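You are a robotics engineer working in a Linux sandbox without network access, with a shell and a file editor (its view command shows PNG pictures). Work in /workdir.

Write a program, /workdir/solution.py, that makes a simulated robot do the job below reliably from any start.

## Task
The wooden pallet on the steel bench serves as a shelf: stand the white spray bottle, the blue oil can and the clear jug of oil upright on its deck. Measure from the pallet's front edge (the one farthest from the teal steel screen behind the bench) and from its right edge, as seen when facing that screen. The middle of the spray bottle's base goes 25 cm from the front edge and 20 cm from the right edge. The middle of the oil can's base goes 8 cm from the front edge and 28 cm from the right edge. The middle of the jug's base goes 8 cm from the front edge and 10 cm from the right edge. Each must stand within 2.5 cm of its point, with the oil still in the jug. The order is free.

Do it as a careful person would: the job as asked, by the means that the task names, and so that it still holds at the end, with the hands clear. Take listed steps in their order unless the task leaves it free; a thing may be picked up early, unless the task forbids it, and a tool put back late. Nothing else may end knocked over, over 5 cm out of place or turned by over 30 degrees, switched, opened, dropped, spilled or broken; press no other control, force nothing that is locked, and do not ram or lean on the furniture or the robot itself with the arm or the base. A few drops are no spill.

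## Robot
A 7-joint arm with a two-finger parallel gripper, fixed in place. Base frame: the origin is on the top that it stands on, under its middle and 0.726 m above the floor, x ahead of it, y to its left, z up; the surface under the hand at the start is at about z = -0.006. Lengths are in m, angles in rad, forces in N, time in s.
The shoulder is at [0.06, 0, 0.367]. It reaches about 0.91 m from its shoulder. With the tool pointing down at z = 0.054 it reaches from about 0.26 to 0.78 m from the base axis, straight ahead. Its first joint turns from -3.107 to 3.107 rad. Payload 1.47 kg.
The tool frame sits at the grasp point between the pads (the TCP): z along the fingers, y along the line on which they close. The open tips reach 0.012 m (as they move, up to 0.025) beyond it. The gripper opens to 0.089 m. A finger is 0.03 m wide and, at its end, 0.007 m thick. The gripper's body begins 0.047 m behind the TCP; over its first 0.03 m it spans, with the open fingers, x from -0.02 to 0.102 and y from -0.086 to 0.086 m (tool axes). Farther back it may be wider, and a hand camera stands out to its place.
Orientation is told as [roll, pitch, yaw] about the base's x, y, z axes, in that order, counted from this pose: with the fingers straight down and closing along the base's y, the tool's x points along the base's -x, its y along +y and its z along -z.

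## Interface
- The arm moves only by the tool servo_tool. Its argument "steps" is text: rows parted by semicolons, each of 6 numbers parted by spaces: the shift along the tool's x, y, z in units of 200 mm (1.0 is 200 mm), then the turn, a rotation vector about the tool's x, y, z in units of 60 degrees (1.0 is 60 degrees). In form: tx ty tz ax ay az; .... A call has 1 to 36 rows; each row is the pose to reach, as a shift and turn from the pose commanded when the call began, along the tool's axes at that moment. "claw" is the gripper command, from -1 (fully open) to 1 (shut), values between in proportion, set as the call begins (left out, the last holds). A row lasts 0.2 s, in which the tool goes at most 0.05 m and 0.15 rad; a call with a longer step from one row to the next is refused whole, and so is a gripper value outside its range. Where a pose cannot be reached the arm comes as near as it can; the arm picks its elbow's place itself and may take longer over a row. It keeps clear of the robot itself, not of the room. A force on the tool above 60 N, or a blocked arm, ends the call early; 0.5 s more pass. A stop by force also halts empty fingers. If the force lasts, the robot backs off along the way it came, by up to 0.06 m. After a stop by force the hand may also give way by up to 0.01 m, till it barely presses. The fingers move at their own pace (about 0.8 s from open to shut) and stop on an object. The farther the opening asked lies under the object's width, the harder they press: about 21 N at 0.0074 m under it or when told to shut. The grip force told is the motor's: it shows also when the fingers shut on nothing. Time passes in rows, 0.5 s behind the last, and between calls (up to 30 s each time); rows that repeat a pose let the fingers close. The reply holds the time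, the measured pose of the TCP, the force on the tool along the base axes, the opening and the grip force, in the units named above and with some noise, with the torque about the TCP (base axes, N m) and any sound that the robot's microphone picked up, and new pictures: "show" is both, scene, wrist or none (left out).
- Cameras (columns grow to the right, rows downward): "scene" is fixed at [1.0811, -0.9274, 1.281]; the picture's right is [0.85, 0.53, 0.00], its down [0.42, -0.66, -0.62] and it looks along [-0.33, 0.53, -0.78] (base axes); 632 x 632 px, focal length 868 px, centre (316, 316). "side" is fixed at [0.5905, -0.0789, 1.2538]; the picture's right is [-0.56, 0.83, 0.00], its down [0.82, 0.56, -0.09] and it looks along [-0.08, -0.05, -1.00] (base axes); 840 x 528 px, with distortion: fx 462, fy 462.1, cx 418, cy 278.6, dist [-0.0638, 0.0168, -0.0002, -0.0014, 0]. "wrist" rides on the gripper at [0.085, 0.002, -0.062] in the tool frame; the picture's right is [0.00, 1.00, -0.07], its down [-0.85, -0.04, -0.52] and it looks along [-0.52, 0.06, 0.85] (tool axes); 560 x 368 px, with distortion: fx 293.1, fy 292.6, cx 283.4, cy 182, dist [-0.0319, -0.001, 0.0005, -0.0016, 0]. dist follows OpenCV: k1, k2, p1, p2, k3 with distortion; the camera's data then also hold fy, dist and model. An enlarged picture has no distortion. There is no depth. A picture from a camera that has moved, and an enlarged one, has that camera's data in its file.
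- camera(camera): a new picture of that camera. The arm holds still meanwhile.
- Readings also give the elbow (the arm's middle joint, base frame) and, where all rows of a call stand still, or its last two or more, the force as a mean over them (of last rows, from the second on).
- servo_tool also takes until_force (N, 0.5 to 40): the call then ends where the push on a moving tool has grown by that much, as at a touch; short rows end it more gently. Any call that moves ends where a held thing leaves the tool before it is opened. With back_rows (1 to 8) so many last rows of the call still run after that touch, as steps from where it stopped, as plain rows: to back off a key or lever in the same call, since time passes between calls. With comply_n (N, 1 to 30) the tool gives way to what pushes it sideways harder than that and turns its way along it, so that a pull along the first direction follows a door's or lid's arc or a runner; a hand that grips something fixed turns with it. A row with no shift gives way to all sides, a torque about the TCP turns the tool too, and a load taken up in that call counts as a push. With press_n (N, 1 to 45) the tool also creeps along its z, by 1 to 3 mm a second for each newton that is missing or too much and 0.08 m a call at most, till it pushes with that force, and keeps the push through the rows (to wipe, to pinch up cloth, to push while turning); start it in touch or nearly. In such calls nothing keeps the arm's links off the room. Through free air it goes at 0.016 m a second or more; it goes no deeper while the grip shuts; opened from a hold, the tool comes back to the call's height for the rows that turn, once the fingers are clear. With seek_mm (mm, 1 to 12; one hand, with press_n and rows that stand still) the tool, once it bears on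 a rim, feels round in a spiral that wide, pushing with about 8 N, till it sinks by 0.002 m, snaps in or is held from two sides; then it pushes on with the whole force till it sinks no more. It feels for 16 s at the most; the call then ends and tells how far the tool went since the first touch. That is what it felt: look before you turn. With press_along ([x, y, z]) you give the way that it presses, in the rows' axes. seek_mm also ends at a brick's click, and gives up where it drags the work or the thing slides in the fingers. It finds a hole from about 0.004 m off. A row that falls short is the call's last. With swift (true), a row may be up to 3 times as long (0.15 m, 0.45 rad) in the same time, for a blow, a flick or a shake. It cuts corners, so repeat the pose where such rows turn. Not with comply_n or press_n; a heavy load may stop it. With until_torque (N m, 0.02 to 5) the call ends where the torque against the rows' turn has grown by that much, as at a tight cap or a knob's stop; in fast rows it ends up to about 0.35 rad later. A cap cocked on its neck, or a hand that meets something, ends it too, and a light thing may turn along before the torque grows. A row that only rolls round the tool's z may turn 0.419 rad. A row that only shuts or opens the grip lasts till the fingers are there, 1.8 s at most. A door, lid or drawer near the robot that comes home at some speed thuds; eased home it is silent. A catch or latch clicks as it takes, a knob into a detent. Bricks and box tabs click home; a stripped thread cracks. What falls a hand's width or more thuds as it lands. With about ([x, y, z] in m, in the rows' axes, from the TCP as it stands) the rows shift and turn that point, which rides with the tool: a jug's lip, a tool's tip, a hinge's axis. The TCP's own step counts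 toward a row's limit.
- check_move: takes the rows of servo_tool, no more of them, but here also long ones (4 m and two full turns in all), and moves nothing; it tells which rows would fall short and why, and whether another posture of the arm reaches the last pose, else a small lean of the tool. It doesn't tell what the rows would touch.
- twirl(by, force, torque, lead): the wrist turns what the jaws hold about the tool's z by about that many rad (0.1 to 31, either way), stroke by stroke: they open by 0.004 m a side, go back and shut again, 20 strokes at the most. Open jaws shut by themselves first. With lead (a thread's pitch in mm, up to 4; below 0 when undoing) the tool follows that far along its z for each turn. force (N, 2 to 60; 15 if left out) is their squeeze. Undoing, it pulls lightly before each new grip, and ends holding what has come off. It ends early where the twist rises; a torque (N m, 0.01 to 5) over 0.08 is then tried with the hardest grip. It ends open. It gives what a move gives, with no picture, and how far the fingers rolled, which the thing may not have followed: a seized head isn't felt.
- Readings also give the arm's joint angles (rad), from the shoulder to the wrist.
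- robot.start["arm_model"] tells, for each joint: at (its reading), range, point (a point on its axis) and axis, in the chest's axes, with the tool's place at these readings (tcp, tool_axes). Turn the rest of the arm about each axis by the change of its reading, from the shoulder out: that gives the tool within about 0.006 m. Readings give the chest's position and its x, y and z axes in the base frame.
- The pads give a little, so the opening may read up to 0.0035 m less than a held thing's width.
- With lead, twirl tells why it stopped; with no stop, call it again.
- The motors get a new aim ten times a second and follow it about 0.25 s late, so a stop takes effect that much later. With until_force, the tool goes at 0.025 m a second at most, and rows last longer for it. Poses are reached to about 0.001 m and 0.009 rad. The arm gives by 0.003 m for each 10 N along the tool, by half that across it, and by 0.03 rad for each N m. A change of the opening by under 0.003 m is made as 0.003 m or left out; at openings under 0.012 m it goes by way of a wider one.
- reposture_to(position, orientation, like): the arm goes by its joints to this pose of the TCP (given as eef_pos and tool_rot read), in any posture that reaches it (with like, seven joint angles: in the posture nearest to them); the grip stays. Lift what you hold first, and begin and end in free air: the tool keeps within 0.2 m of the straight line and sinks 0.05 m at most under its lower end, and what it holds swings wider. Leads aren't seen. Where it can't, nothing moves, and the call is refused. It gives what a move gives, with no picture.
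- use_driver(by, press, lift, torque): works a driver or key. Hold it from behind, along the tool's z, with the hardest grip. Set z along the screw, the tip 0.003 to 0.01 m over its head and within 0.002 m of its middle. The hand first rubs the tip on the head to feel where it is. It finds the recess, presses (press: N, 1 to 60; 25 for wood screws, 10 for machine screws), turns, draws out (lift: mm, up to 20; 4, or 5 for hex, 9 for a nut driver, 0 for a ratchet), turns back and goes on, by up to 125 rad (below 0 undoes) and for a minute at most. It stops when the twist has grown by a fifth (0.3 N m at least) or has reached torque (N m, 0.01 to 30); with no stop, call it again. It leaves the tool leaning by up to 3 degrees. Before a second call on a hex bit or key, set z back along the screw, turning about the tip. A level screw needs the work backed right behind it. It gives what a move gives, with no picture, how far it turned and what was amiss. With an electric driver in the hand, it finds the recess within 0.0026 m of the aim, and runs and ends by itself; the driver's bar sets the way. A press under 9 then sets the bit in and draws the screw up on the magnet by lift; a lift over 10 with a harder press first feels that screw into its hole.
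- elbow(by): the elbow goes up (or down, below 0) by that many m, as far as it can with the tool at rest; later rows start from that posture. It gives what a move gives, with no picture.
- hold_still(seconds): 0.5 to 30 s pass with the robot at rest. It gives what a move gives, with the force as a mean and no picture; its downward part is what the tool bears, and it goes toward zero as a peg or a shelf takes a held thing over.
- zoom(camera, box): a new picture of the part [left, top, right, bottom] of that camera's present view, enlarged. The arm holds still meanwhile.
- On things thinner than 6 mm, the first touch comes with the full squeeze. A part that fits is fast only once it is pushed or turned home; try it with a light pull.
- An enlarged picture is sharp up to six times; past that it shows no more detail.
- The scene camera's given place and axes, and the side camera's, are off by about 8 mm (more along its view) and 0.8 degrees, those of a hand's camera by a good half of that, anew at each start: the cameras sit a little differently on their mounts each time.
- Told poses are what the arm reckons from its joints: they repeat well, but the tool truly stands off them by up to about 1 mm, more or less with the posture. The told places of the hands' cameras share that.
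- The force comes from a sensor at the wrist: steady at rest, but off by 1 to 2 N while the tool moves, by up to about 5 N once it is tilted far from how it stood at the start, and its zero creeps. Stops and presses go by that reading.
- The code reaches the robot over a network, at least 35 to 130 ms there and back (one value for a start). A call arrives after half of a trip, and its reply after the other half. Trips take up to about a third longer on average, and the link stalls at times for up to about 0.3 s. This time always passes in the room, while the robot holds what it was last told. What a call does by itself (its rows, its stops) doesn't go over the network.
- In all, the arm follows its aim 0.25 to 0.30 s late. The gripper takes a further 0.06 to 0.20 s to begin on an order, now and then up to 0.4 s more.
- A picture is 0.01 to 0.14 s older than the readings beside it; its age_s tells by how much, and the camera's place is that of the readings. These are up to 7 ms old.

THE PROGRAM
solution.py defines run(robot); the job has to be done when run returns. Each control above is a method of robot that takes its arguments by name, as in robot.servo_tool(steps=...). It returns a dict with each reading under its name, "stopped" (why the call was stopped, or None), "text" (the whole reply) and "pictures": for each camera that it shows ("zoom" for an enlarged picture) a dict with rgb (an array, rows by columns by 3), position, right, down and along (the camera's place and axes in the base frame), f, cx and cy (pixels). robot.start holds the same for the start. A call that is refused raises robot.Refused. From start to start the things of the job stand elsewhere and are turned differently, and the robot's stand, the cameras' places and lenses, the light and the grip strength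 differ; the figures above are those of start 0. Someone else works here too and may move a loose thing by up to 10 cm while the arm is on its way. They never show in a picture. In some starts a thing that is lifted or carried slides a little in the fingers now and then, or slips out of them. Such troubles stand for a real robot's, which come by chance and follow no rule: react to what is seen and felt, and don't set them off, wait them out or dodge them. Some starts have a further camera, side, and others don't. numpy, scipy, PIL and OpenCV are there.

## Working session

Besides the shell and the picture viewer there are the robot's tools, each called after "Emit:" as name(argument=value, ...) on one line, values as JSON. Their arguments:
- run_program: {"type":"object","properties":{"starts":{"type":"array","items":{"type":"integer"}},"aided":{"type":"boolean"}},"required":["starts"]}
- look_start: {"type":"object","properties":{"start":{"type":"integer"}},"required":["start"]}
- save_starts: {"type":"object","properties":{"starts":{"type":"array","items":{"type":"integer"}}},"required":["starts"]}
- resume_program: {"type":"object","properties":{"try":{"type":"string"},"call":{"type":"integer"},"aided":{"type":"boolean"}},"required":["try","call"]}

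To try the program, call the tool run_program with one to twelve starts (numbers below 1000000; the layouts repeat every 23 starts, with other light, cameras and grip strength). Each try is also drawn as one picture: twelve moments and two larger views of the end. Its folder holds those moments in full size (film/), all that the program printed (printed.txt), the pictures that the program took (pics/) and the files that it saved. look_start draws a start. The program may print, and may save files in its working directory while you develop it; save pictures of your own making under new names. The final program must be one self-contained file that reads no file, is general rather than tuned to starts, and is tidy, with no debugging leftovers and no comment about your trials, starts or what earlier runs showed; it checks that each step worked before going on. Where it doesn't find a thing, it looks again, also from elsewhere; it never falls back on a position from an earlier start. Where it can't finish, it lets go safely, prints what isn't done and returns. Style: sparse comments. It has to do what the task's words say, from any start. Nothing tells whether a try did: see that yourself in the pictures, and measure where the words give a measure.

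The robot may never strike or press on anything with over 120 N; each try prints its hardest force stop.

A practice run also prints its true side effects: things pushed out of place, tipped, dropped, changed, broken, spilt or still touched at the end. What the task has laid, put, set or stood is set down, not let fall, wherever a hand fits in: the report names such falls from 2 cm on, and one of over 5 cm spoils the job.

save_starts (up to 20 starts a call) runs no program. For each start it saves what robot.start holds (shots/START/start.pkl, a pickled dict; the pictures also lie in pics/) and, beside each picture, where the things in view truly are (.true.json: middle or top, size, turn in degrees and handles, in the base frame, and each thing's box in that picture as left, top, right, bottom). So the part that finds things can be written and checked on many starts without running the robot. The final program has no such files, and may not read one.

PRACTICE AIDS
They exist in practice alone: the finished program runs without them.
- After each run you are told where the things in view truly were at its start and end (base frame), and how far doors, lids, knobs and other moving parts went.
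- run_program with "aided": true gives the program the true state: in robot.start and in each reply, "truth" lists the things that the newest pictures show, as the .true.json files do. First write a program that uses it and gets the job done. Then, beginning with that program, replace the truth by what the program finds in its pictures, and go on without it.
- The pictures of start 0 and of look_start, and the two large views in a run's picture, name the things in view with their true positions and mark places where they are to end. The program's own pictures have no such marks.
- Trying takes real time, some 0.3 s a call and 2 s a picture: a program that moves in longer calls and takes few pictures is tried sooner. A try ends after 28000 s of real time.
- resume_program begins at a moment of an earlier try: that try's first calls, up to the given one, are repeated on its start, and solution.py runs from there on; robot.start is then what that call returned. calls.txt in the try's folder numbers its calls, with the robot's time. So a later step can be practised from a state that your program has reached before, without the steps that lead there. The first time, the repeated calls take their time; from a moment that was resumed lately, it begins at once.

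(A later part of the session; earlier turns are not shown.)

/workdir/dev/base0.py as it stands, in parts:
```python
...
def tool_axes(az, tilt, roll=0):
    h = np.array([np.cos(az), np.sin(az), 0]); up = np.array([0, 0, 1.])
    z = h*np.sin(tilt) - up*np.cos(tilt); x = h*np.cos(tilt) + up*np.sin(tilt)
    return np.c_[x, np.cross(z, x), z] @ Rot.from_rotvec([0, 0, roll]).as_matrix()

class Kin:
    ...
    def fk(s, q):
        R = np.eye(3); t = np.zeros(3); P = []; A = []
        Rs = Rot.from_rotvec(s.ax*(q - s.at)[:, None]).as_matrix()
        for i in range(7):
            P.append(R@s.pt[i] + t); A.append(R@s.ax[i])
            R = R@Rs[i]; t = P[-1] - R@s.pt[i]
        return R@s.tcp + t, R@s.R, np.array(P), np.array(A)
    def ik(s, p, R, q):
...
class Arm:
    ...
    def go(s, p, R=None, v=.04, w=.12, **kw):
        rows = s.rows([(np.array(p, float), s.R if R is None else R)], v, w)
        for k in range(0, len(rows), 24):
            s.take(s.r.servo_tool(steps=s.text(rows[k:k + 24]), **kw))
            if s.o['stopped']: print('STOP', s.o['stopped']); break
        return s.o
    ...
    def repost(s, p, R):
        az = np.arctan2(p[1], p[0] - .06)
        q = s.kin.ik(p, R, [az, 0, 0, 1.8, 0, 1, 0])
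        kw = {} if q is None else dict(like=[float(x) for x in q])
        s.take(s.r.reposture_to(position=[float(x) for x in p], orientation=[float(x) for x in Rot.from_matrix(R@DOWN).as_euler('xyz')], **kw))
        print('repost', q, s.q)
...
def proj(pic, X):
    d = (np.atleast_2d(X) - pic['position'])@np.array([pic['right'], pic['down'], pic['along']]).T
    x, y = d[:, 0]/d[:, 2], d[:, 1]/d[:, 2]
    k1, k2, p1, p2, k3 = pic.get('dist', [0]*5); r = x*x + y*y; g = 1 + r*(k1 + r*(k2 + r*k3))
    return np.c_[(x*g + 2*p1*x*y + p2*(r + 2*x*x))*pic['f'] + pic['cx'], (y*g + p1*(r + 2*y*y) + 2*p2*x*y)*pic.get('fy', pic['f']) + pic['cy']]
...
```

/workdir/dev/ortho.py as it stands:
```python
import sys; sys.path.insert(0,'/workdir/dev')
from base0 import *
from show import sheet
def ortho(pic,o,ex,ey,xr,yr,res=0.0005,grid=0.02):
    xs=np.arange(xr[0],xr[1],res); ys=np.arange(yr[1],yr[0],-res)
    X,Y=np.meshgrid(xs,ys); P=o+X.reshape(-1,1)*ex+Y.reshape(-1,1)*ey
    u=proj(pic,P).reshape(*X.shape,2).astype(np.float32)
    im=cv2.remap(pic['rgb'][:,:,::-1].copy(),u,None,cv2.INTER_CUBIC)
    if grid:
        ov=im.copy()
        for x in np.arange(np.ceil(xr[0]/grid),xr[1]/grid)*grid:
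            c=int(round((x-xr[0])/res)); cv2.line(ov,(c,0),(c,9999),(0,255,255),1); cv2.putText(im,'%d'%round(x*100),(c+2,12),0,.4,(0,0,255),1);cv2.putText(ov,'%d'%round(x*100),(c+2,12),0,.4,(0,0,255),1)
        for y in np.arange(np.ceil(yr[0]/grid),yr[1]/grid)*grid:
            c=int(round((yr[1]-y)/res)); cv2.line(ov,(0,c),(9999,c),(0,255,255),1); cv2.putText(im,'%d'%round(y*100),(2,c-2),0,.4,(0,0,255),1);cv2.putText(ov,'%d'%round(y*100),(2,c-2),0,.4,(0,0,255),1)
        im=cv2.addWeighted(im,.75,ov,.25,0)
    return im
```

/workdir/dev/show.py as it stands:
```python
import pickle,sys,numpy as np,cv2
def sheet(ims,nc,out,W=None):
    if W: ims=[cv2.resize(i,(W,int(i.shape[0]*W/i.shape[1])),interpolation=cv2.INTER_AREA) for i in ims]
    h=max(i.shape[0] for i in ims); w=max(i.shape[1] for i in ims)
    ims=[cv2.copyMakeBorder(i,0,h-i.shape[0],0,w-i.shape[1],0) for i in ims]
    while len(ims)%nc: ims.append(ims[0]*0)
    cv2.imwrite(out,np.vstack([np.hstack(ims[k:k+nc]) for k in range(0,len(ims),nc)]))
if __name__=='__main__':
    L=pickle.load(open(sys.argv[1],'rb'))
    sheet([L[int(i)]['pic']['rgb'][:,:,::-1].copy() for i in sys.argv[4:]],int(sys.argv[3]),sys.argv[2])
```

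Emit:
run_program(starts=[14], aided=true)

```text
start 14: the program ran to its end; ended at 135 s after 76 calls; force stops 0; side effects: none; picture: runs/005_start14/film.png
truly, at the start (base frame, m): spray bottle middle [0.496, 0.336, 0.126], turned -140.0 degrees; front of the pallet top [0.789, 0.178, 0.121], turned -135.0 degrees; oil can middle [0.536, 0.583, 0.087], turned -49.0 degrees; oil jug middle [0.301, 0.392, 0.063], turned -137.0 degrees; steel sleeve middle [0.501, -0.079, 0.081], turned -168.0 degrees; rusty steel sleeve middle [0.483, -0.125, 0.083], turned -155.0 degrees; steel sleeve middle [0.511, -0.021, 0.066], turned -3.0 degrees; steel sleeve middle [0.509, 0.006, 0.06], turned 50.0 degrees; flapped carton left flap middle [0.422, -0.242, 0.119], turned to 130.0 degrees (shut 0.0, open 130.0); steel sleeve middle [0.471, -0.095, 0.058], turned -3.0 degrees; steel sleeve middle [0.504, -0.069, 0.059], turned -32.0 degrees; steel sleeve middle [0.422, -0.069, 0.045], turned 55.0 degrees; steel sleeve middle [0.45, -0.119, 0.057], turned 50.0 degrees; steel sleeve middle [0.47, -0.047, 0.042], turned -130.0 degrees; steel sleeve middle [0.554, -0.078, 0.071], turned -106.0 degrees; steel sleeve middle [0.515, -0.023, 0.039], turned -24.0 degrees
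truly, at the end (base frame, m): spray bottle middle [0.5, 0.336, 0.126], turned -137.0 degrees; front of the pallet top [0.789, 0.178, 0.121], turned -135.0 degrees; oil can middle [0.522, 0.634, 0.087], turned -54.0 degrees; oil jug middle [0.299, 0.365, 0.063], turned -137.0 degrees; spray bottle trigger middle [0.527, 0.361, 0.216], turned to -0.0 degrees (shut 0.0, open 20.0); loose paper wrapper middle [0.683, 0.412, 0.0], its own corners [[0.7, 0.459, -0.005], [0.647, 0.379, -0.005], [0.676, 0.36, -0.009], [0.729, 0.44, -0.007]], 38% lying open; lined carton near flap middle [0.873, 0.546, 0.266], turned to 186.0 degrees (shut 0.0, open 186.0); paper wrapper middle [0.885, 0.431, 0.136], its own corners [[0.906, 0.475, 0.14], [0.847, 0.401, 0.14], [0.865, 0.384, 0.129], [0.925, 0.459, 0.13]], 30% lying open; paper wrapper middle [0.897, 0.42, 0.156], its own corners [[0.876, 0.375, 0.158], [0.932, 0.451, 0.158], [0.919, 0.465, 0.15], [0.856, 0.392, 0.15]], 29% lying open; paper wrapper middle [0.911, 0.409, 0.136], its own corners [[0.89, 0.364, 0.14], [0.949, 0.439, 0.14], [0.931, 0.455, 0.128], [0.871, 0.38, 0.131]], 29% lying open; paper wrapper middle [0.92, 0.402, 0.157], its own corners [[0.943, 0.446, 0.161], [0.884, 0.371, 0.161], [0.899, 0.357, 0.149], [0.96, 0.43, 0.148]], 28% lying open; paper wrapper middle [0.948, 0.51, 0.137], its own corners [[0.969, 0.555, 0.139], [0.91, 0.479, 0.139], [0.929, 0.463, 0.13], [0.988, 0.538, 0.134]], 29% lying open; paper wrapper middle [0.932, 0.391, 0.136], its own corners [[0.954, 0.436, 0.14], [0.895, 0.361, 0.14], [0.912, 0.345, 0.129], [0.972, 0.42, 0.131]], 28% lying open; paper wrapper middle [0.974, 0.488, 0.136], its own corners [[0.952, 0.444, 0.142], [1.011, 0.519, 0.141], [0.995, 0.533, 0.129], [0.935,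 0.458, 0.129]], 29% lying open; paper wrapper middle [0.981, 0.479, 0.157], its own corners [[1.004, 0.522, 0.163], [0.946, 0.447, 0.162], [0.958, 0.435, 0.146], [1.02, 0.509, 0.149]], 28% lying open; paper wrapper middle [0.958, 0.371, 0.136], its own corners [[0.936, 0.326, 0.142], [0.994, 0.401, 0.141], [0.979, 0.415, 0.129], [0.918, 0.341, 0.129]], 29% lying open
truly, parts that move: flapped carton left flap turns from 0 (shut) to 130 (open) degrees: 130 at the start, 130 to 130 on the way, 130 at the end; spray bottle trigger turns from 0 (shut) to 20 (open) degrees: -0 at the start, -0 to -0 on the way, -0 at the end; lined carton near flap turns from 0 (shut) to 186 (open) degrees: 186 at the start, 186 to 186 on the way, 186 at the end
[-0.2, 0.1, -3.2] M [-0.14, -0.1, 0.01] 
  free    base [ 0.321  0.385 -0.009] rel [-0.03   0.037 -0.18 ] yaw -137.0 tilt 0 w 0.0399 g 0.0 F [-0.5, 0.1, -0.2] M [-0.01, -0.07, 0.0] 
oil jug [0.088, 0, 0.11] 180 0
  at      base [ 0.321  0.385 -0.009] rel [ 0.065  0.059 -0.11 ] yaw -137.0 tilt 0 w 0.06 g 0.0 F [0.0, 0.3, 0.2] M [-0.04, 0.0, 0.0] 
   q [ 0.318  0.274  0.639  2.562 -0.44   0.384  0.602] [-0.0003  0.001   0.0002]
  shut    base [ 0.32   0.385 -0.009] rel [ 0.064  0.059 -0.11 ] yaw -137.0 tilt 0 w 0.0219 g 27.8 F [-1.0, 1.1, 0.2] M [-0.14, -0.02, 0.1] 
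  lift    base [ 0.317  0.381 -0.015] rel [ 0.06   0.056 -0.146] yaw -137.0 tilt 13 w 0.0219 g 28.1 F [0.0, 0.5, -3.0] M [-0.11, 0.09, 0.01] 
  moved   base [ 0.318  0.382 -0.015] rel [ 0.06   0.056 -0.146] yaw -137.0 tilt 13 w 0.0219 g 28.0 F [-0.4, 0.7, -3.0] M [-0.04, 0.03, 0.04] 
STOP stopped in row 3: the force on the tool changed by as much as was asked; the commanded pose now lies on the row's line, as far along as the tool got
  down    base [ 0.318  0.382 -0.015] rel [ 0.06   0.056 -0.145] yaw -137.0 tilt 12 w 0.0219 g 27.7 F [0.0, 0.2, -2.6] M [-0.09, 0.01, -0.03] 
  free    base [ 0.306  0.371 -0.009] rel [ 0.05   0.046 -0.181] yaw -137.0 tilt 0 w 0.0597 g 0.1 F [0.2, 0.2, -0.2] M [-0.01, -0.01, -0.01] 
oil can [0, 0, 0.105] 135 35
STOP stopped in row 4: the force on the tool changed by as much as was asked; the commanded pose now lies on the row's line, as far along as the tool got
  at      base [ 0.555  0.566 -0.009] rel [ 0.001  0.031 -0.154] yaw -47.0 tilt 0 w 0.0695 g 0.0 F [0.0, 0.5, -0.4] M [0.0, -0.02, -0.01] 
   q [ 0.307  0.979  0.592  1.499 -0.019  0.344 -0.922] [-0.0005 -0.027   0.0452]
  shut    base [ 0.534  0.577 -0.009] rel [-0.02   0.042 -0.16 ] yaw -54.0 tilt 0 w 0.0 g 21.7 F [-0.6, 0.2, 0.3] M [-0.01, -0.05, -0.03] 
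  lift    base [ 0.54   0.607 -0.01 ] rel [-0.022  0.042 -0.161] yaw -52.0 tilt 1 w 0.0 g 21.8 F [2.3, 0.3, 19.5] M [0.04, -0.18, 0.0] 
  moved   base [ 0.538  0.611 -0.009] rel [-0.024  0.044 -0.161] yaw -54.0 tilt 0 w 0.0 g 20.7 F [0.1, 0.4, -0.6] M [0.0, 0.0, 0.0] 
STOP stopped in row 4: the arm was blocked (forearm on something outside); the commanded pose is now the measured one
  down    base [ 0.538  0.611 -0.009] rel [-0.027  0.042 -0.164] yaw -54.0 tilt 0 w 0.0 g 21.2 F [0.3, 0.3, -0.4] M [0.0, 0.02, 0.01] 
  free    base [ 0.538  0.611 -0.009] rel [-0.012  0.09  -0.164] yaw -54.0 tilt 0 w 0.0695 g 0.0 F [0.0, 0.4, -0.6] M [0.01, -0.01, -0.01]
```

```bash
cd /workdir; head -32 runs/005_start14/printed.txt | cut -c1-170; python3 dev/show.py runs/005_start14/log.pkl v/a.jpg 3 0 2 6 1 3 9
```

```text
repost [ 0.5313 -0.5268  0.005   2.3584 -0.0097  1.0103  0.0399] [ 0.52  -0.525  0.014  2.356 -0.005  1.011  0.04 ]
spray bottle [0.004, 0, 0.254] 180 50
  at      base [ 0.494  0.334 -0.009] rel [ 0.003  0.002 -0.256] yaw -140.0 tilt 0 w 0.0887 g 0.1 F [-0.6, 0.5, -0.2] M [-0.04, -0.08, -0.08] 
   q [ 1.115  0.265 -0.585  2.548 -0.407 -0.555  0.368] [-0.0003  0.0005  0.0016]
  shut    base [ 0.494  0.334 -0.009] rel [ 0.003  0.002 -0.256] yaw -140.0 tilt 0 w 0.024 g 27.9 F [-0.4, 0.3, 0.4] M [-0.06, -0.07, -0.13] 
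  lift    base [0.495 0.334 0.019] rel [ 0.004  0.002 -0.256] yaw -140.0 tilt 0 w 0.024 g 27.2 F [0.0, 0.5, -8.3] M [-0.08, -0.02, -0.07] 
  moved   base [0.495 0.333 0.02 ] rel [ 0.004  0.002 -0.256] yaw -140.0 tilt 0 w 0.024 g 28.1 F [-0.6, 0.7, -8.1] M [-0.07, -0.04, -0.1] 
STOP stopped in row 8: the force on the tool changed by as much as was asked; the commanded pose now lies on the row's line, as far along as the tool got
  down    base [ 0.497  0.336 -0.007] rel [ 0.005  0.004 -0.256] yaw -140.0 tilt 0 w 0.024 g 27.8 F [-0.6, 0.9, -8.1] M [-0.05, -0.08, -0.11] 
  free    base [ 0.496  0.336 -0.009] rel [ 0.047  0.039 -0.299] yaw -140.0 tilt 0 w 0.0887 g 0.1 F [-0.3, 0.8, -0.7] M [-0.03, -0.09, -0.09] 
oil jug [0, 0.058, 0.128] 180 20
  at      base [ 0.308  0.398 -0.009] rel [-0.04   0.043 -0.128] yaw -137.0 tilt 0 w 0.0396 g 0.0 F [-0.2, 0.2, -0.2] M [-0.03, -0.04, 0.0] 
   q [ 0.389  0.333  0.349  2.445 -1.239  0.099  1.171] [ 0.0004 -0.0005  0.0001]
  shut    base [ 0.309  0.394 -0.01 ] rel [-0.038  0.039 -0.13 ] yaw -135.0 tilt 0 w 0.008 g 27.6 F [0.1, 0.2, 3.2] M [0.29, 0.44, 0.01] 
  lift    base [0.31  0.39  0.011] rel [-0.036  0.036 -0.138] yaw -134.0 tilt 4 w 0.0068 g 27.1 F [-0.5, 0.3, -4.7] M [-0.21, -0.21, -0.03] 
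  moved   base [0.312 0.395 0.006] rel [-0.035  0.039 -0.144] yaw -136.0 tilt 5 w 0.0065 g 27.6 F [0.1, 0.4, -4.9] M [-0.24, -0.14, -0.01] 
STOP stopped in row 7: the force on the tool changed by as much as was asked; the commanded pose now lies on the row's line, as far along as the tool got
  down    base [ 0.314  0.395 -0.015] rel [-0.035  0.039 -0.143] yaw -137.0 tilt 5 w 0.0065 g 28.1 F [-0.1, 0.5, -4.3] M [-0.29, -0.18, -0.04] 
  free    base [ 0.316  0.394 -0.009] rel [-0.014  0.054 -0.194] yaw -142.0 tilt 0 w 0.0399 g 0.0 F [-0.4, 0.4, -0.2] M [-0.05, -0.08, -0.02] 
oil jug [0, 0.057, 0.11] 180 0
  at      base [ 0.316  0.394 -0.009] rel [-0.035  0.045 -0.109] yaw -142.0 tilt 0 w 0.0399 g 0.1 F [-0.4, 0.1, -0.2] M [-0.03, -0.06, 0.0] 
   q [ 0.372  0.433  0.475  2.286 -0.407  0.508  0.506] [-0.0005 -0.0004 -0.0009]
  shut    base [ 0.316  0.389 -0.01 ] rel [-0.036  0.04  -0.111] yaw -138.0 tilt 1 w 0.0068 g 27.2 F [0.5, 0.4, 2.8] M [0.33, 0.26, -0.07] 
  lift    base [0.316 0.385 0.011] rel [-0.035  0.038 -0.119] yaw -137.0 tilt 5 w 0.0056 g 27.0 F [-0.4, 0.2, -4.9] M [-0.22, -0.21, 0.0] 
  moved   base [0.317 0.389 0.013] rel [-0.034  0.039 -0.119] yaw -138.0 tilt 4 w 0.0056 g 26.8 F [-0.2, 0.4, -4.9] M [-0.25, -0.19, 0.0] 
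STOP stopped in row 8: the force on the tool changed by as much as was asked; the commanded pose now lies on the row's line, as far along as the tool got
  down    base [ 0.317  0.387 -0.011] rel [-0.036  0.038 -0.116] yaw -137.0 tilt 3 w 0.0056 g 27.7 F [-0.2, 0.1, -3.2] M [-0.14, -0.1, 0.01] 
  free    base [ 0.321  0.385 -0.009] rel [-0.03   0.037 -0.18 ] yaw -137.0 tilt 0 w 0.0399 g 0.0 F [-0.5, 0.1, -0.2] M [-0.01, -0.07, 0.0] 
oil jug [0.088, 0, 0.11] 180 0
  at      base [ 0.321  0.385 -0.009] rel [ 0.065  0.059 -0.11 ] yaw -137.0 tilt 0 w 0.06 g 0.0 F [0.0, 0.3, 0.2] M [-0.04, 0.0, 0.0] 
   q [ 0.318  0.274  0.639  2.562 -0.44   0.384  0.602] [-0.0003  0.001   0.0002]
  shut    base [ 0.32   0.385 -0.009] rel [ 0.064  0.059 -0.11 ] yaw -137.0 tilt 0 w 0.0219 g 27.8 F [-1.0, 1.1, 0.2] M [-0.14, -0.02, 0.1] 
```

View /workdir/v/a.jpg

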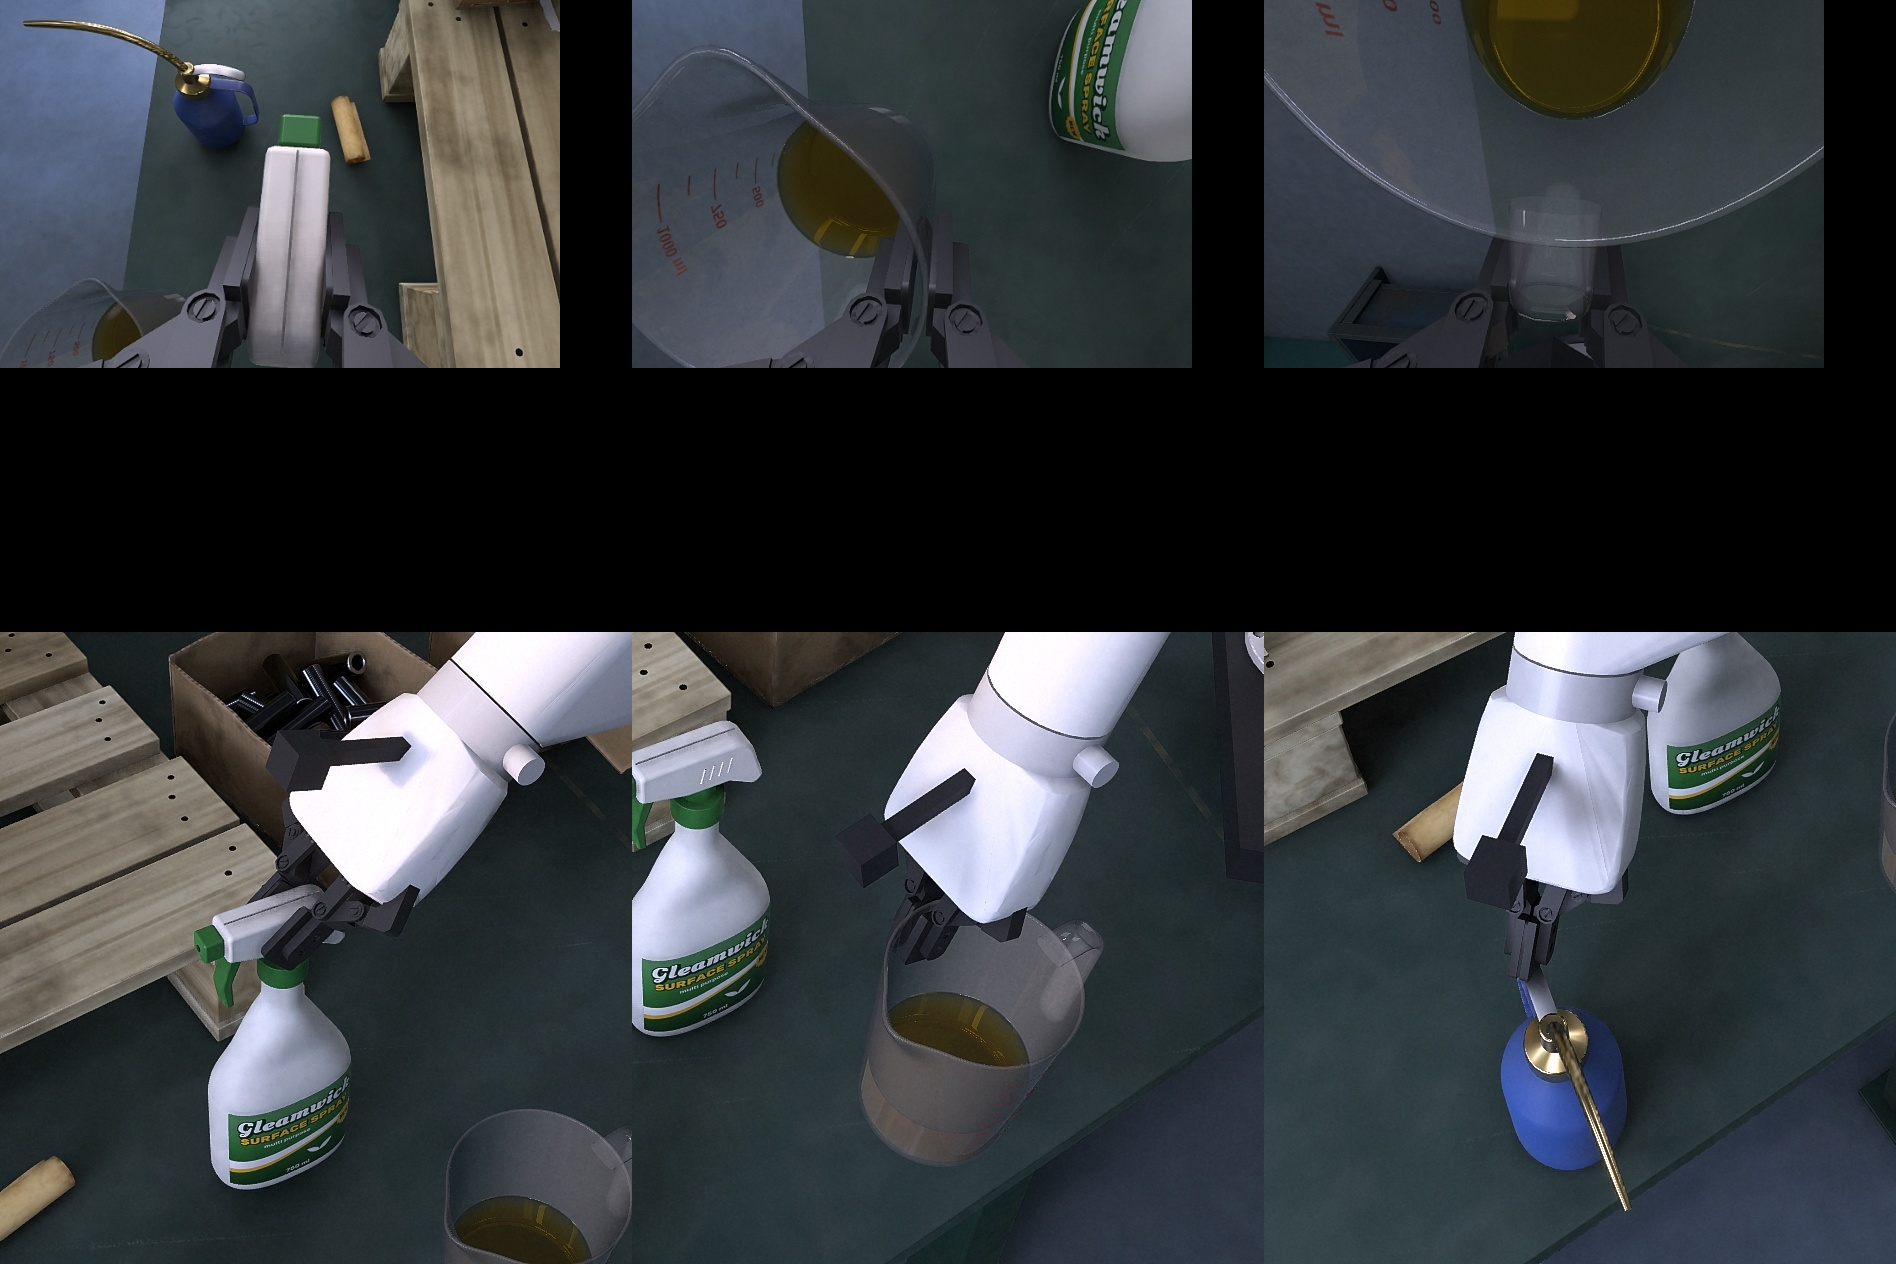

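```bash
cd /workdir; cat > dev/e4.py <<'E'
def run(robot):
    a = Arm(robot); rng = np.random.default_rng(0); D = []
    a.repost(np.array([.4, .2, .45]), tool_axes(.5, .3))
    az = .5
    for k in range(40):
        az = np.clip(az + rng.uniform(-.6, .6), -1, 1.2); r = rng.uniform(.35, .8); z = rng.uniform(.42, .5)
        tilt = rng.uniform(max(0, (r - .5)*3.2), (r - .2)*2.0)
        p = np.array([.06 + r*np.cos(az), r*np.sin(az), z]); R = tool_axes(az + rng.uniform(-.6, .6), tilt)
        q0 = a.q; t0 = a.o['time']
        if k % 5 == 4:
            w = time.time(); a.repost(p, R); print('  took', a.o['time'] - t0, time.time() - w, abs(a.q - q0).max()); continue
        rows = a.rows([(p, R)]); a.go(p, R)
        D.append((q0, rows, a.q, a.p, a.R, a.o['time'] - t0))
    pickle.dump((robot.start['arm_model'], robot.start['chest position'], D), open('ik.pkl', 'wb'))
E
cat dev/base0.py dev/e4.py > solution.py
python3 - <<'E'
import sys,json; sys.path.insert(0,'/workdir/dev')
from ortho import *
ims=[]
for i in range(24):
    s=pickle.load(open(f'shots/{i}/start.pkl','rb'))
    t={x['name']:x for x in json.load(open(f'shots/{i}/pics/000_scene.true.json'))['things']}
    p=t['front of the pallet']; a=np.radians(p['yaw'])
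    ex=np.array([np.cos(a),np.sin(a),0]); ey=np.array([-ex[1],ex[0],0])
    c=np.array(p['top'])+0.22*ex-0.18*ey
    ims.append(ortho(s['pictures']['side'],c,ex,ey,(-.8,.6),(-.45,.65),res=.0037,grid=.2))
sheet(ims,5,'v/a.jpg')
E
```

```text
(no output)
```

Emit:
run_program(starts=[14])

```text
start 14: the program ran to its end; ended at 90 s after 41 calls; force stops 0; side effects: none; picture: runs/006_start14/film.png
truly, at the start (base frame, m): spray bottle middle [0.496, 0.336, 0.126], turned -140.0 degrees; front of the pallet top [0.789, 0.178, 0.121], turned -135.0 degrees; oil can middle [0.536, 0.583, 0.087], turned -49.0 degrees; oil jug middle [0.301, 0.392, 0.063], turned -137.0 degrees; steel sleeve middle [0.501, -0.079, 0.081], turned -168.0 degrees; rusty steel sleeve middle [0.483, -0.125, 0.083], turned -155.0 degrees; steel sleeve middle [0.511, -0.021, 0.066], turned -3.0 degrees; steel sleeve middle [0.509, 0.006, 0.06], turned 50.0 degrees; flapped carton left flap middle [0.422, -0.242, 0.119], turned to 130.0 degrees (shut 0.0, open 130.0); steel sleeve middle [0.471, -0.095, 0.058], turned -3.0 degrees; steel sleeve middle [0.504, -0.069, 0.059], turned -32.0 degrees; steel sleeve middle [0.422, -0.069, 0.045], turned 55.0 degrees; steel sleeve middle [0.45, -0.119, 0.057], turned 50.0 degrees; steel sleeve middle [0.47, -0.047, 0.042], turned -130.0 degrees; steel sleeve middle [0.554, -0.078, 0.071], turned -106.0 degrees; steel sleeve middle [0.515, -0.023, 0.039], turned -24.0 degrees
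truly, at the end (base frame, m): spray bottle middle [0.496, 0.336, 0.126], turned -140.0 degrees; front of the pallet top [0.789, 0.178, 0.121], turned -135.0 degrees; oil can middle [0.536, 0.583, 0.087], turned -49.0 degrees; oil jug middle [0.301, 0.392, 0.063], turned -137.0 degrees; spray bottle trigger middle [0.524, 0.359, 0.216], turned to -0.0 degrees (shut 0.0, open 20.0)
truly, parts that move: flapped carton left flap turns from 0 (shut) to 130 (open) degrees: 130 at the start, 130 to 130 on the way, 130 at the end; spray bottle trigger turns from 0 (shut) to 20 (open) degrees: -0 at the start, -0 to -0 on the way, -0 at the end; lined carton near flap turns from 0 (shut) to 186 (open) degrees: 186 at the start, 186 to 186 on the way, 186 at the end; lined carton right flap turns from 0 (shut) to 256 (open) degrees: 256 at the start, 256 to 256 on the way, 256 at the end; small carton near flap turns from 0 (shut) to 172 (open) degrees: 172 at the start, 172 to 172 on the way, 172 at the end; lined carton far flap turns from 0 (shut) to 152 (open) degrees: 152 at the start, 152 to 152 on the way, 152 at the end
repost [ 0.5315 -0.5264  0.0049  2.2726 -0.0093  1.0957  0.0391] [ 0.518 -0.525  0.017  2.271 -0.007  1.096  0.037]
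repost [ 0.2435 -0.4523 -0.0163  2.136   0.0361  1.1947 -0.1642] [ 0.246 -0.457 -0.019  2.142  0.038  1.189 -0.164]
  took 1.9000000000000004 1.4033253192901611 0.841
repost [ 0.6558 -0.1136 -0.0063  1.7659  0.0162  1.4505 -0.409 ] [ 0.658 -0.108 -0.01   1.758  0.016  1.457 -0.41 ]
  took 2.1999999999999993 1.4271161556243896 0.569
repost [ 0.83    0.4669 -0.0008  1.6486 -0.0009 -0.0956  0.0012] [ 0.834  0.468 -0.009  1.648 -0.019 -0.098  0.023]
  took 2.5999999999999943 1.9442143440246582 1.4660000000000002
repost [ 1.203  -0.4744 -0.0685  2.1253  0.1465  1.1436 -0.4875] [ 1.173 -0.475 -0.045  2.126  0.161  1.147 -0.496]
  took 2.1000000000000014 1.7034478187561035 1.145
repost [ 1.0302 -0.1012  0.034   1.8215 -0.1685  1.0031  0.4015] [ 0.979 -0.103  0.082  1.824 -0.162  1.     0.398]
  took 2.0999999999999943 1.7865960597991943 1.205
repost [ 1.201  -0.4579 -0.0282  2.058   0.0454  1.413  -0.4251] [ 1.164 -0.459  0.     2.059  0.056  1.408 -0.438]
  took 1.4000000000000057 1.2030868530273438 0.606
repost [ 0.0607  0.644   0.2629  1.2349  0.6945  0.4839 -1.0427] [ 0.047  0.646  0.286  1.236  0.674  0.476 -1.03 ]
  took 2.0 1.4616124629974365 1.033
repost [ 0.426  -0.6566 -0.0185  2.2659  0.0255  1.2354 -0.1256] [ 0.414 -0.658 -0.01   2.265  0.033  1.237 -0.138]
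  took 1.7000000000000028 1.4830951690673828 0.8270000000000001
```

View /workdir/v/a.jpg

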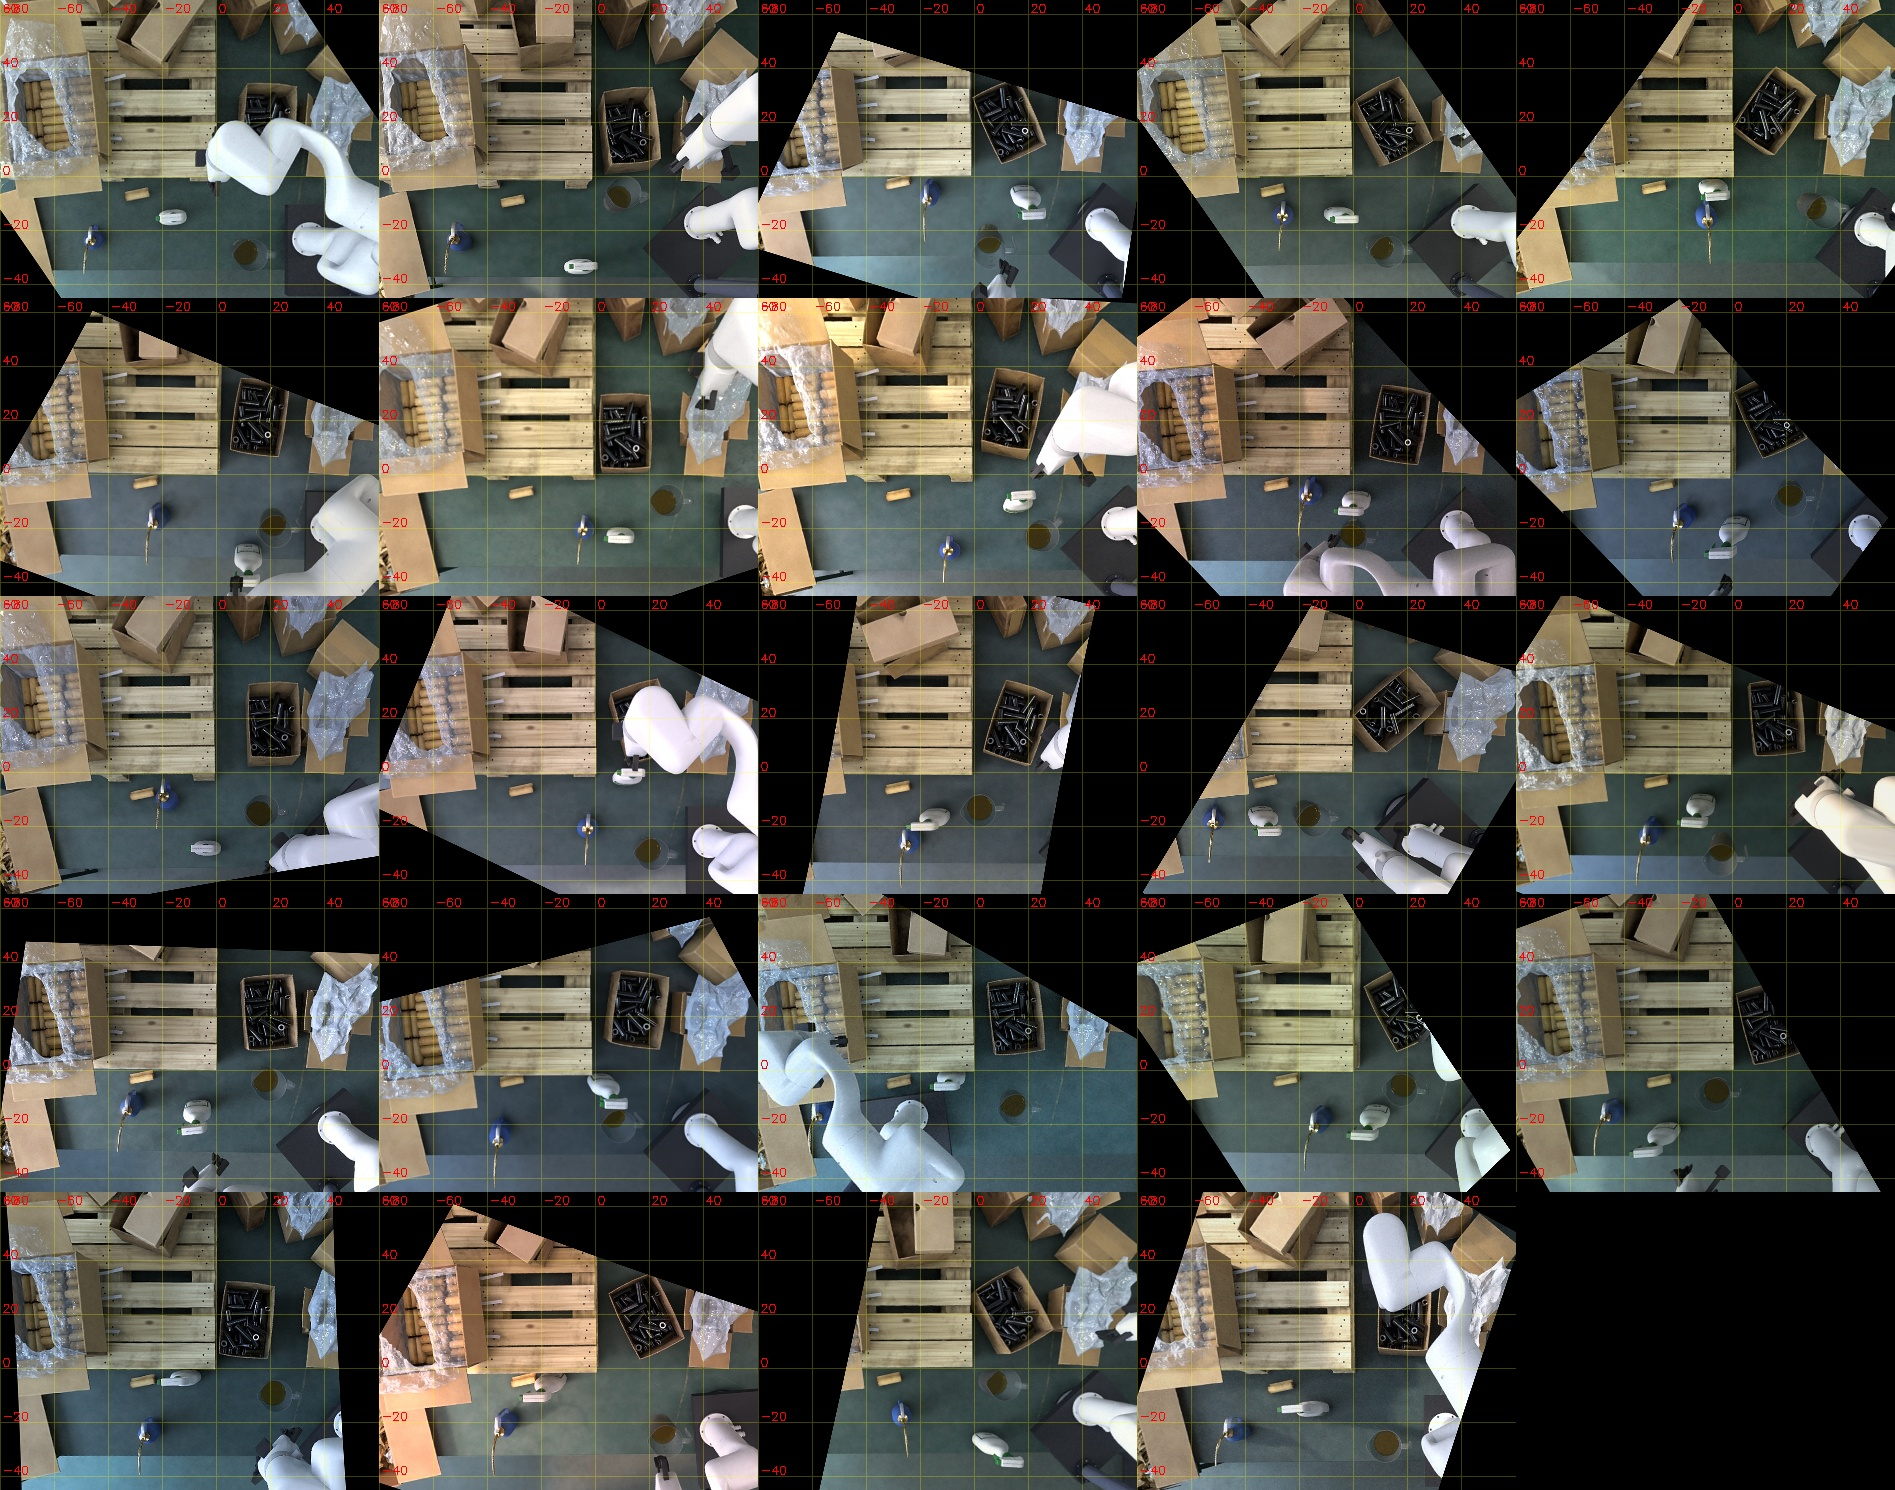

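```bash
cd /workdir; python3 - <<'E'
import sys,json; sys.path.insert(0,'/workdir/dev')
from ortho import *
np.set_printoptions(precision=2)
m,c,D=pickle.load(open('runs/006_start14/ik.pkl','rb'))
k=Kin({'arm_model':m,'chest position':c})
p,R,P,A=k.fk(np.zeros(7)); print(p,R,P.round(4).tolist(),A.round(2).tolist())
for q0,rows,q1,p,R,dt in D:
    q=q0
    for pp,RR in rows:
        q2=k.ik(pp,RR,q)
        if q2 is None: print('fail'); break
        q=q2
    print(len(rows),'%.1f'%dt,q0,q1,q-q1,'%.4f'%np.linalg.norm(p-rows[-1][0]))
E
```

```text
[-0.04 -0.    1.25] [[-1.  0. -0.]
 [-0. -1.  0.]
 [-0.  0.  1.]] [[0.06, 0.0, 0.367], [0.06, 0.0, 0.367], [0.06, 0.0, 0.66], [0.1125, 0.0, 0.6601], [0.0351, -0.0, 1.0025], [0.0351, -0.0, 1.0025], [-0.041, -0.0, 1.0995]] [[0.0, 0.0, 1.0], [-0.0, 1.0, 0.0], [-0.0, -0.0, 1.0], [-0.0, 1.0, 0.0], [-0.0, -0.0, 1.0], [-0.0, 1.0, -0.0], [-0.0, 0.0, 1.0]]
6 1.8 [ 0.52 -0.53  0.02  2.27 -0.01  1.1   0.04] [ 0.63 -0.03  0.03  1.8   0.01  1.37 -0.38] [ 0.01 -0.   -0.01  0.01 -0.   -0.01  0.01] 0.0008
8 2.2 [ 0.63 -0.03  0.03  1.8   0.01  1.37 -0.38] [ 0.82  0.1   0.26  1.71  0.44  0.83 -0.83] [ 0.02  0.   -0.02 -0.01  0.01  0.01 -0.  ] 0.0003
7 2.0 [ 0.82  0.1   0.26  1.71  0.44  0.83 -0.83] [ 0.83 -0.44  0.27  1.98  0.12  1.57 -0.39] [-0.02  0.    0.01 -0.    0.    0.01 -0.01] 0.0008
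11 3.1 [ 0.83 -0.44  0.27  1.98  0.12  1.57 -0.39] [ 0.72  0.38  0.12  1.55 -0.3   0.38  0.31] [-0.   -0.01 -0.    0.01 -0.01 -0.01  0.01] 0.0041
11 2.9 [ 0.25 -0.46 -0.02  2.14  0.04  1.19 -0.16] [ 0.07  0.56  0.07  1.33  0.68  0.2  -0.77] [ 0.03 -0.   -0.04  0.    0.06 -0.   -0.04] 0.0017
8 2.3 [ 0.07  0.56  0.07  1.33  0.68  0.2  -0.77] [ 0.4  -0.2  -0.07  2.15 -0.    0.69 -0.02] [ 0.05  0.   -0.05 -0.01 -0.01  0.01 -0.  ] 0.0018
4 1.4 [ 0.4  -0.2  -0.07  2.15 -0.    0.69 -0.02] [ 0.21 -0.16 -0.07  2.04 -0.25  0.59  0.36] [ 0.01 -0.   -0.    0.01 -0.01 -0.01  0.01] 0.0007
5 1.6 [ 0.21 -0.16 -0.07  2.04 -0.25  0.59  0.36] [ 0.27 -0.1  -0.07  1.81 -0.04  1.24  0.16] [ 0.01 -0.   -0.01  0.    0.01 -0.   -0.  ] 0.0007
4 1.4 [ 0.66 -0.11 -0.01  1.76  0.02  1.46 -0.41] [ 0.78 -0.09  0.21  1.68  0.01  1.51  0.19] [ 0.01  0.01 -0.01 -0.01  0.    0.01 -0.  ] 0.0014
7 2.8 [ 0.78 -0.09  0.21  1.68  0.01  1.51  0.19] [ 0.59  0.07  0.07  1.59 -0.17  1.25  0.64] [ 0.01 -0.01 -0.02  0.01 -0.   -0.01  0.  ] 0.0031
4 1.6 [ 0.59  0.07  0.07  1.59 -0.17  1.25  0.64] [ 0.53 -0.35 -0.03  2.19 -0.1   1.04  0.32] [ 0.  0. -0. -0. -0.  0. -0.] 0.0005
3 2.0 [ 0.53 -0.35 -0.03  2.19 -0.1   1.04  0.32] [ 0.59 -0.24  0.11  1.86 -0.06  1.37  0.5 ] [ 0.01  0.   -0.   -0.01 -0.    0.01  0.01] 0.0021
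4 1.3 [ 0.83  0.47 -0.01  1.65 -0.02 -0.1   0.02] [ 0.87 -0.02 -0.13  1.96 -0.1   0.36  0.12] [ 0.04  0.01 -0.04 -0.01 -0.01  0.01  0.01] 0.0015
5 1.6 [ 0.87 -0.02 -0.13  1.96 -0.1   0.36  0.12] [ 1.   -0.11  0.06  2.04 -0.12  0.58  0.2 ] [ 0.03 -0.   -0.03  0.   -0.   -0.   -0.  ] 0.0022
5 1.6 [ 1.   -0.11  0.06  2.04 -0.12  0.58  0.2 ] [ 1.03  0.26  0.14  1.46  0.18  0.87 -0.4 ] [ 0.03 -0.01 -0.03  0.01  0.01 -0.01 -0.  ] 0.0006
6 2.6 [ 1.03  0.26  0.14  1.46  0.18  0.87 -0.4 ] [ 0.74  0.67  0.55  1.35  0.94  0.43 -1.47] [-0.03  0.01  0.04  0.   -0.03 -0.01  0.01] 0.0007
6 1.8 [ 1.17 -0.47 -0.04  2.13  0.16  1.15 -0.5 ] [ 0.93 -0.43  0.25  2.16 -0.04  0.95  0.3 ] [ 0.02 -0.   -0.02  0.   -0.   -0.    0.  ] 0.0013
6 1.9 [ 0.93 -0.43  0.25  2.16 -0.04  0.95  0.3 ] [ 0.99  0.13  0.2   1.46  0.03  1.38 -0.3 ] [ 0.01  0.   -0.01 -0.   -0.    0.    0.01] 0.0003
5 2.4 [ 0.99  0.13  0.2   1.46  0.03  1.38 -0.3 ] [ 1.01 -0.38  0.15  1.99  0.06  1.53 -0.36] [-0.03 -0.    0.03 -0.    0.01  0.   -0.02] 0.0006
12 3.1 [ 1.01 -0.38  0.15  1.99  0.06  1.53 -0.36] [ 1.17  0.54  0.17  1.42 -1.37  0.61  1.55] [-0.    0.    0.   -0.    0.01  0.   -0.  ] 0.0017
8 3.0 [ 0.98 -0.1   0.08  1.82 -0.16  1.    0.4 ] [ 0.81  0.45 -0.1   1.5  -0.42  0.42  0.6 ] [ 0.02  0.   -0.02 -0.    0.02  0.   -0.01] 0.0010
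5 2.4 [ 0.81  0.45 -0.1   1.5  -0.42  0.42  0.6 ] [ 0.82  0.01  0.04  1.81 -0.23  0.78  0.42] [ 0.01 -0.   -0.01  0.01 -0.01 -0.01  0.01] 0.0014
4 2.2 [ 0.82  0.01  0.04  1.81 -0.23  0.78  0.42] [ 0.88  0.29 -0.24  1.76 -0.6   0.1   0.71] [-0.07 -0.    0.08 -0.01 -0.05  0.01  0.03] 0.0014
5 2.4 [ 0.88  0.29 -0.24  1.76 -0.6   0.1   0.71] [ 0.72  0.15  0.07  1.56 -0.08  1.    0.16] [-0.04 -0.    0.04  0.01 -0.   -0.01  0.  ] 0.0015
11 3.6 [ 1.16 -0.46  0.    2.06  0.06  1.41 -0.44] [ 0.7  -0.18 -0.04  2.1  -0.18  0.83  0.41] [ 0.04  0.   -0.04 -0.   -0.01 -0.    0.01] 0.0016
8 3.0 [ 0.7  -0.18 -0.04  2.1  -0.18  0.83  0.41] [ 1.02  0.56 -0.12  1.39 -1.23  0.52  1.53] [-0.05 -0.    0.08 -0.   -0.05  0.04  0.01] 0.0020
7 2.1 [ 1.02  0.56 -0.12  1.39 -1.23  0.52  1.53] [ 0.51 -0.21  0.13  2.14  0.48  0.63 -0.7 ] [-0.02  0.    0.02 -0.   -0.    0.   -0.  ] 0.0021
5 2.3 [ 0.51 -0.21  0.13  2.14  0.48  0.63 -0.7 ] [ 0.25 -0.39  0.19  2.13  0.11  0.92 -0.1 ] [ 0.   -0.   -0.01  0.01  0.01 -0.01 -0.01] 0.0015
8 2.2 [ 0.05  0.65  0.29  1.24  0.67  0.48 -1.03] [ 0.26  0.07  0.39  1.85  0.55  0.45 -0.74] [ 0.02  0.   -0.02 -0.01  0.    0.   -0.  ] 0.0020
8 2.2 [ 0.26  0.07  0.39  1.85  0.55  0.45 -0.74] [ 0.42 -0.39  0.55  2.17  0.39  1.   -0.56] [-0.01  0.    0.01 -0.01  0.    0.   -0.  ] 0.0010
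6 1.8 [ 0.42 -0.39  0.55  2.17  0.39  1.   -0.56] [ 0.18 -0.15  0.47  1.85  0.15  1.03 -0.2 ] [-0.02 -0.01  0.02  0.01  0.01 -0.01 -0.  ] 0.0020
6 1.8 [ 0.18 -0.15  0.47  1.85  0.15  1.03 -0.2 ] [ 0.02  0.17  0.27  1.55  0.16  1.17 -0.68] [-0.    0.    0.01 -0.   -0.01  0.    0.01] 0.0007
```

```bash
cd /workdir; cat > dev/t1.py <<'E'
import sys,json; sys.path.insert(0,'/workdir/dev')
from ortho import *
# link, a, b, r  (zero posture, relative to shoulder)
L=[(1,(0,-.02,0),(0,.075,0),.058),(1,(0,.075,0),(0,.06,.09),.05),(1,(0,.02,.12),(0,0,.2),.052),(2,(0,0,.2),(.052,0,.293),.05),
(3,(.052,0,.293),(.052,-.07,.293),.048),(3,(.052,-.075,.293),(0,-.06,.36),.04),(3,(-.025,-.02,.38),(-.025,0,.47),.045),
(4,(-.025,0,.47),(-.025,-.075,.58),.037),(4,(-.025,-.075,.58),(-.025,-.075,.635),.035),(4,(-.025,-.075,.635),(-.025,0,.635),.04),(5,(-.025,0,.635),(-.101,0,.635),.042),(5,(-.101,0,.625),(-.101,0,.735),.042)]
ims=[]
for i,cam in [(0,'scene'),(17,'scene'),(5,'scene'),(0,'side'),(8,'side'),(17,'side'),(1,'side'),(21,'side')]:
    s=pickle.load(open(f'shots/{i}/start.pkl','rb')); k=Kin(s); pic=s['pictures'][cam]; im=pic['rgb'][:,:,::-1].copy()
    _,_,P0,A0=k.fk(np.zeros(7)); q=np.array(s['joint angles']); _,_,P,_=k.fk(q)
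    R=np.eye(3); Rs=[]
    for j in range(7): R=R@Rot.from_rotvec(A0[j]*q[j]).as_matrix(); Rs.append(R)
    for j,a,b,r in L:
        for t in np.linspace(0,1,3):
            X=Rs[j]@(np.array(a)*(1-t)+np.array(b)*t+P0[0]-P0[j])+P[j]
            u=proj(pic,X)[0]; cv2.circle(im,tuple(int(x) for x in u),int(r*pic['f']/((X-pic['position'])@pic['along'])),(0,0,255),1)
    cv2.polylines(im,[proj(pic,np.array([[.13,.13,.1],[-.13,.13,.1],[-.13,-.13,.1],[.13,-.13,.1]])).astype(np.int32)],True,(0,255,0))
    cv2.polylines(im,[proj(pic,np.array([[-.1,.1,z] for z in np.linspace(.1,.7,9)])).astype(np.int32)],False,(0,255,0))
    ims.append(im[:528,:840] if cam=='side' else im[:528])
sheet(ims[:3],3,'v/a.jpg'); sheet(ims[3:7],2,'v/b.jpg')
a=cv2.imread('v/a.jpg');b=cv2.imread('v/b.jpg');b=cv2.copyMakeBorder(b,0,0,0,a.shape[1]-b.shape[1],0);cv2.imwrite('v/a.jpg',np.vstack([a,b]))
E
python3 dev/t1.py
```

```text
(no output)
```

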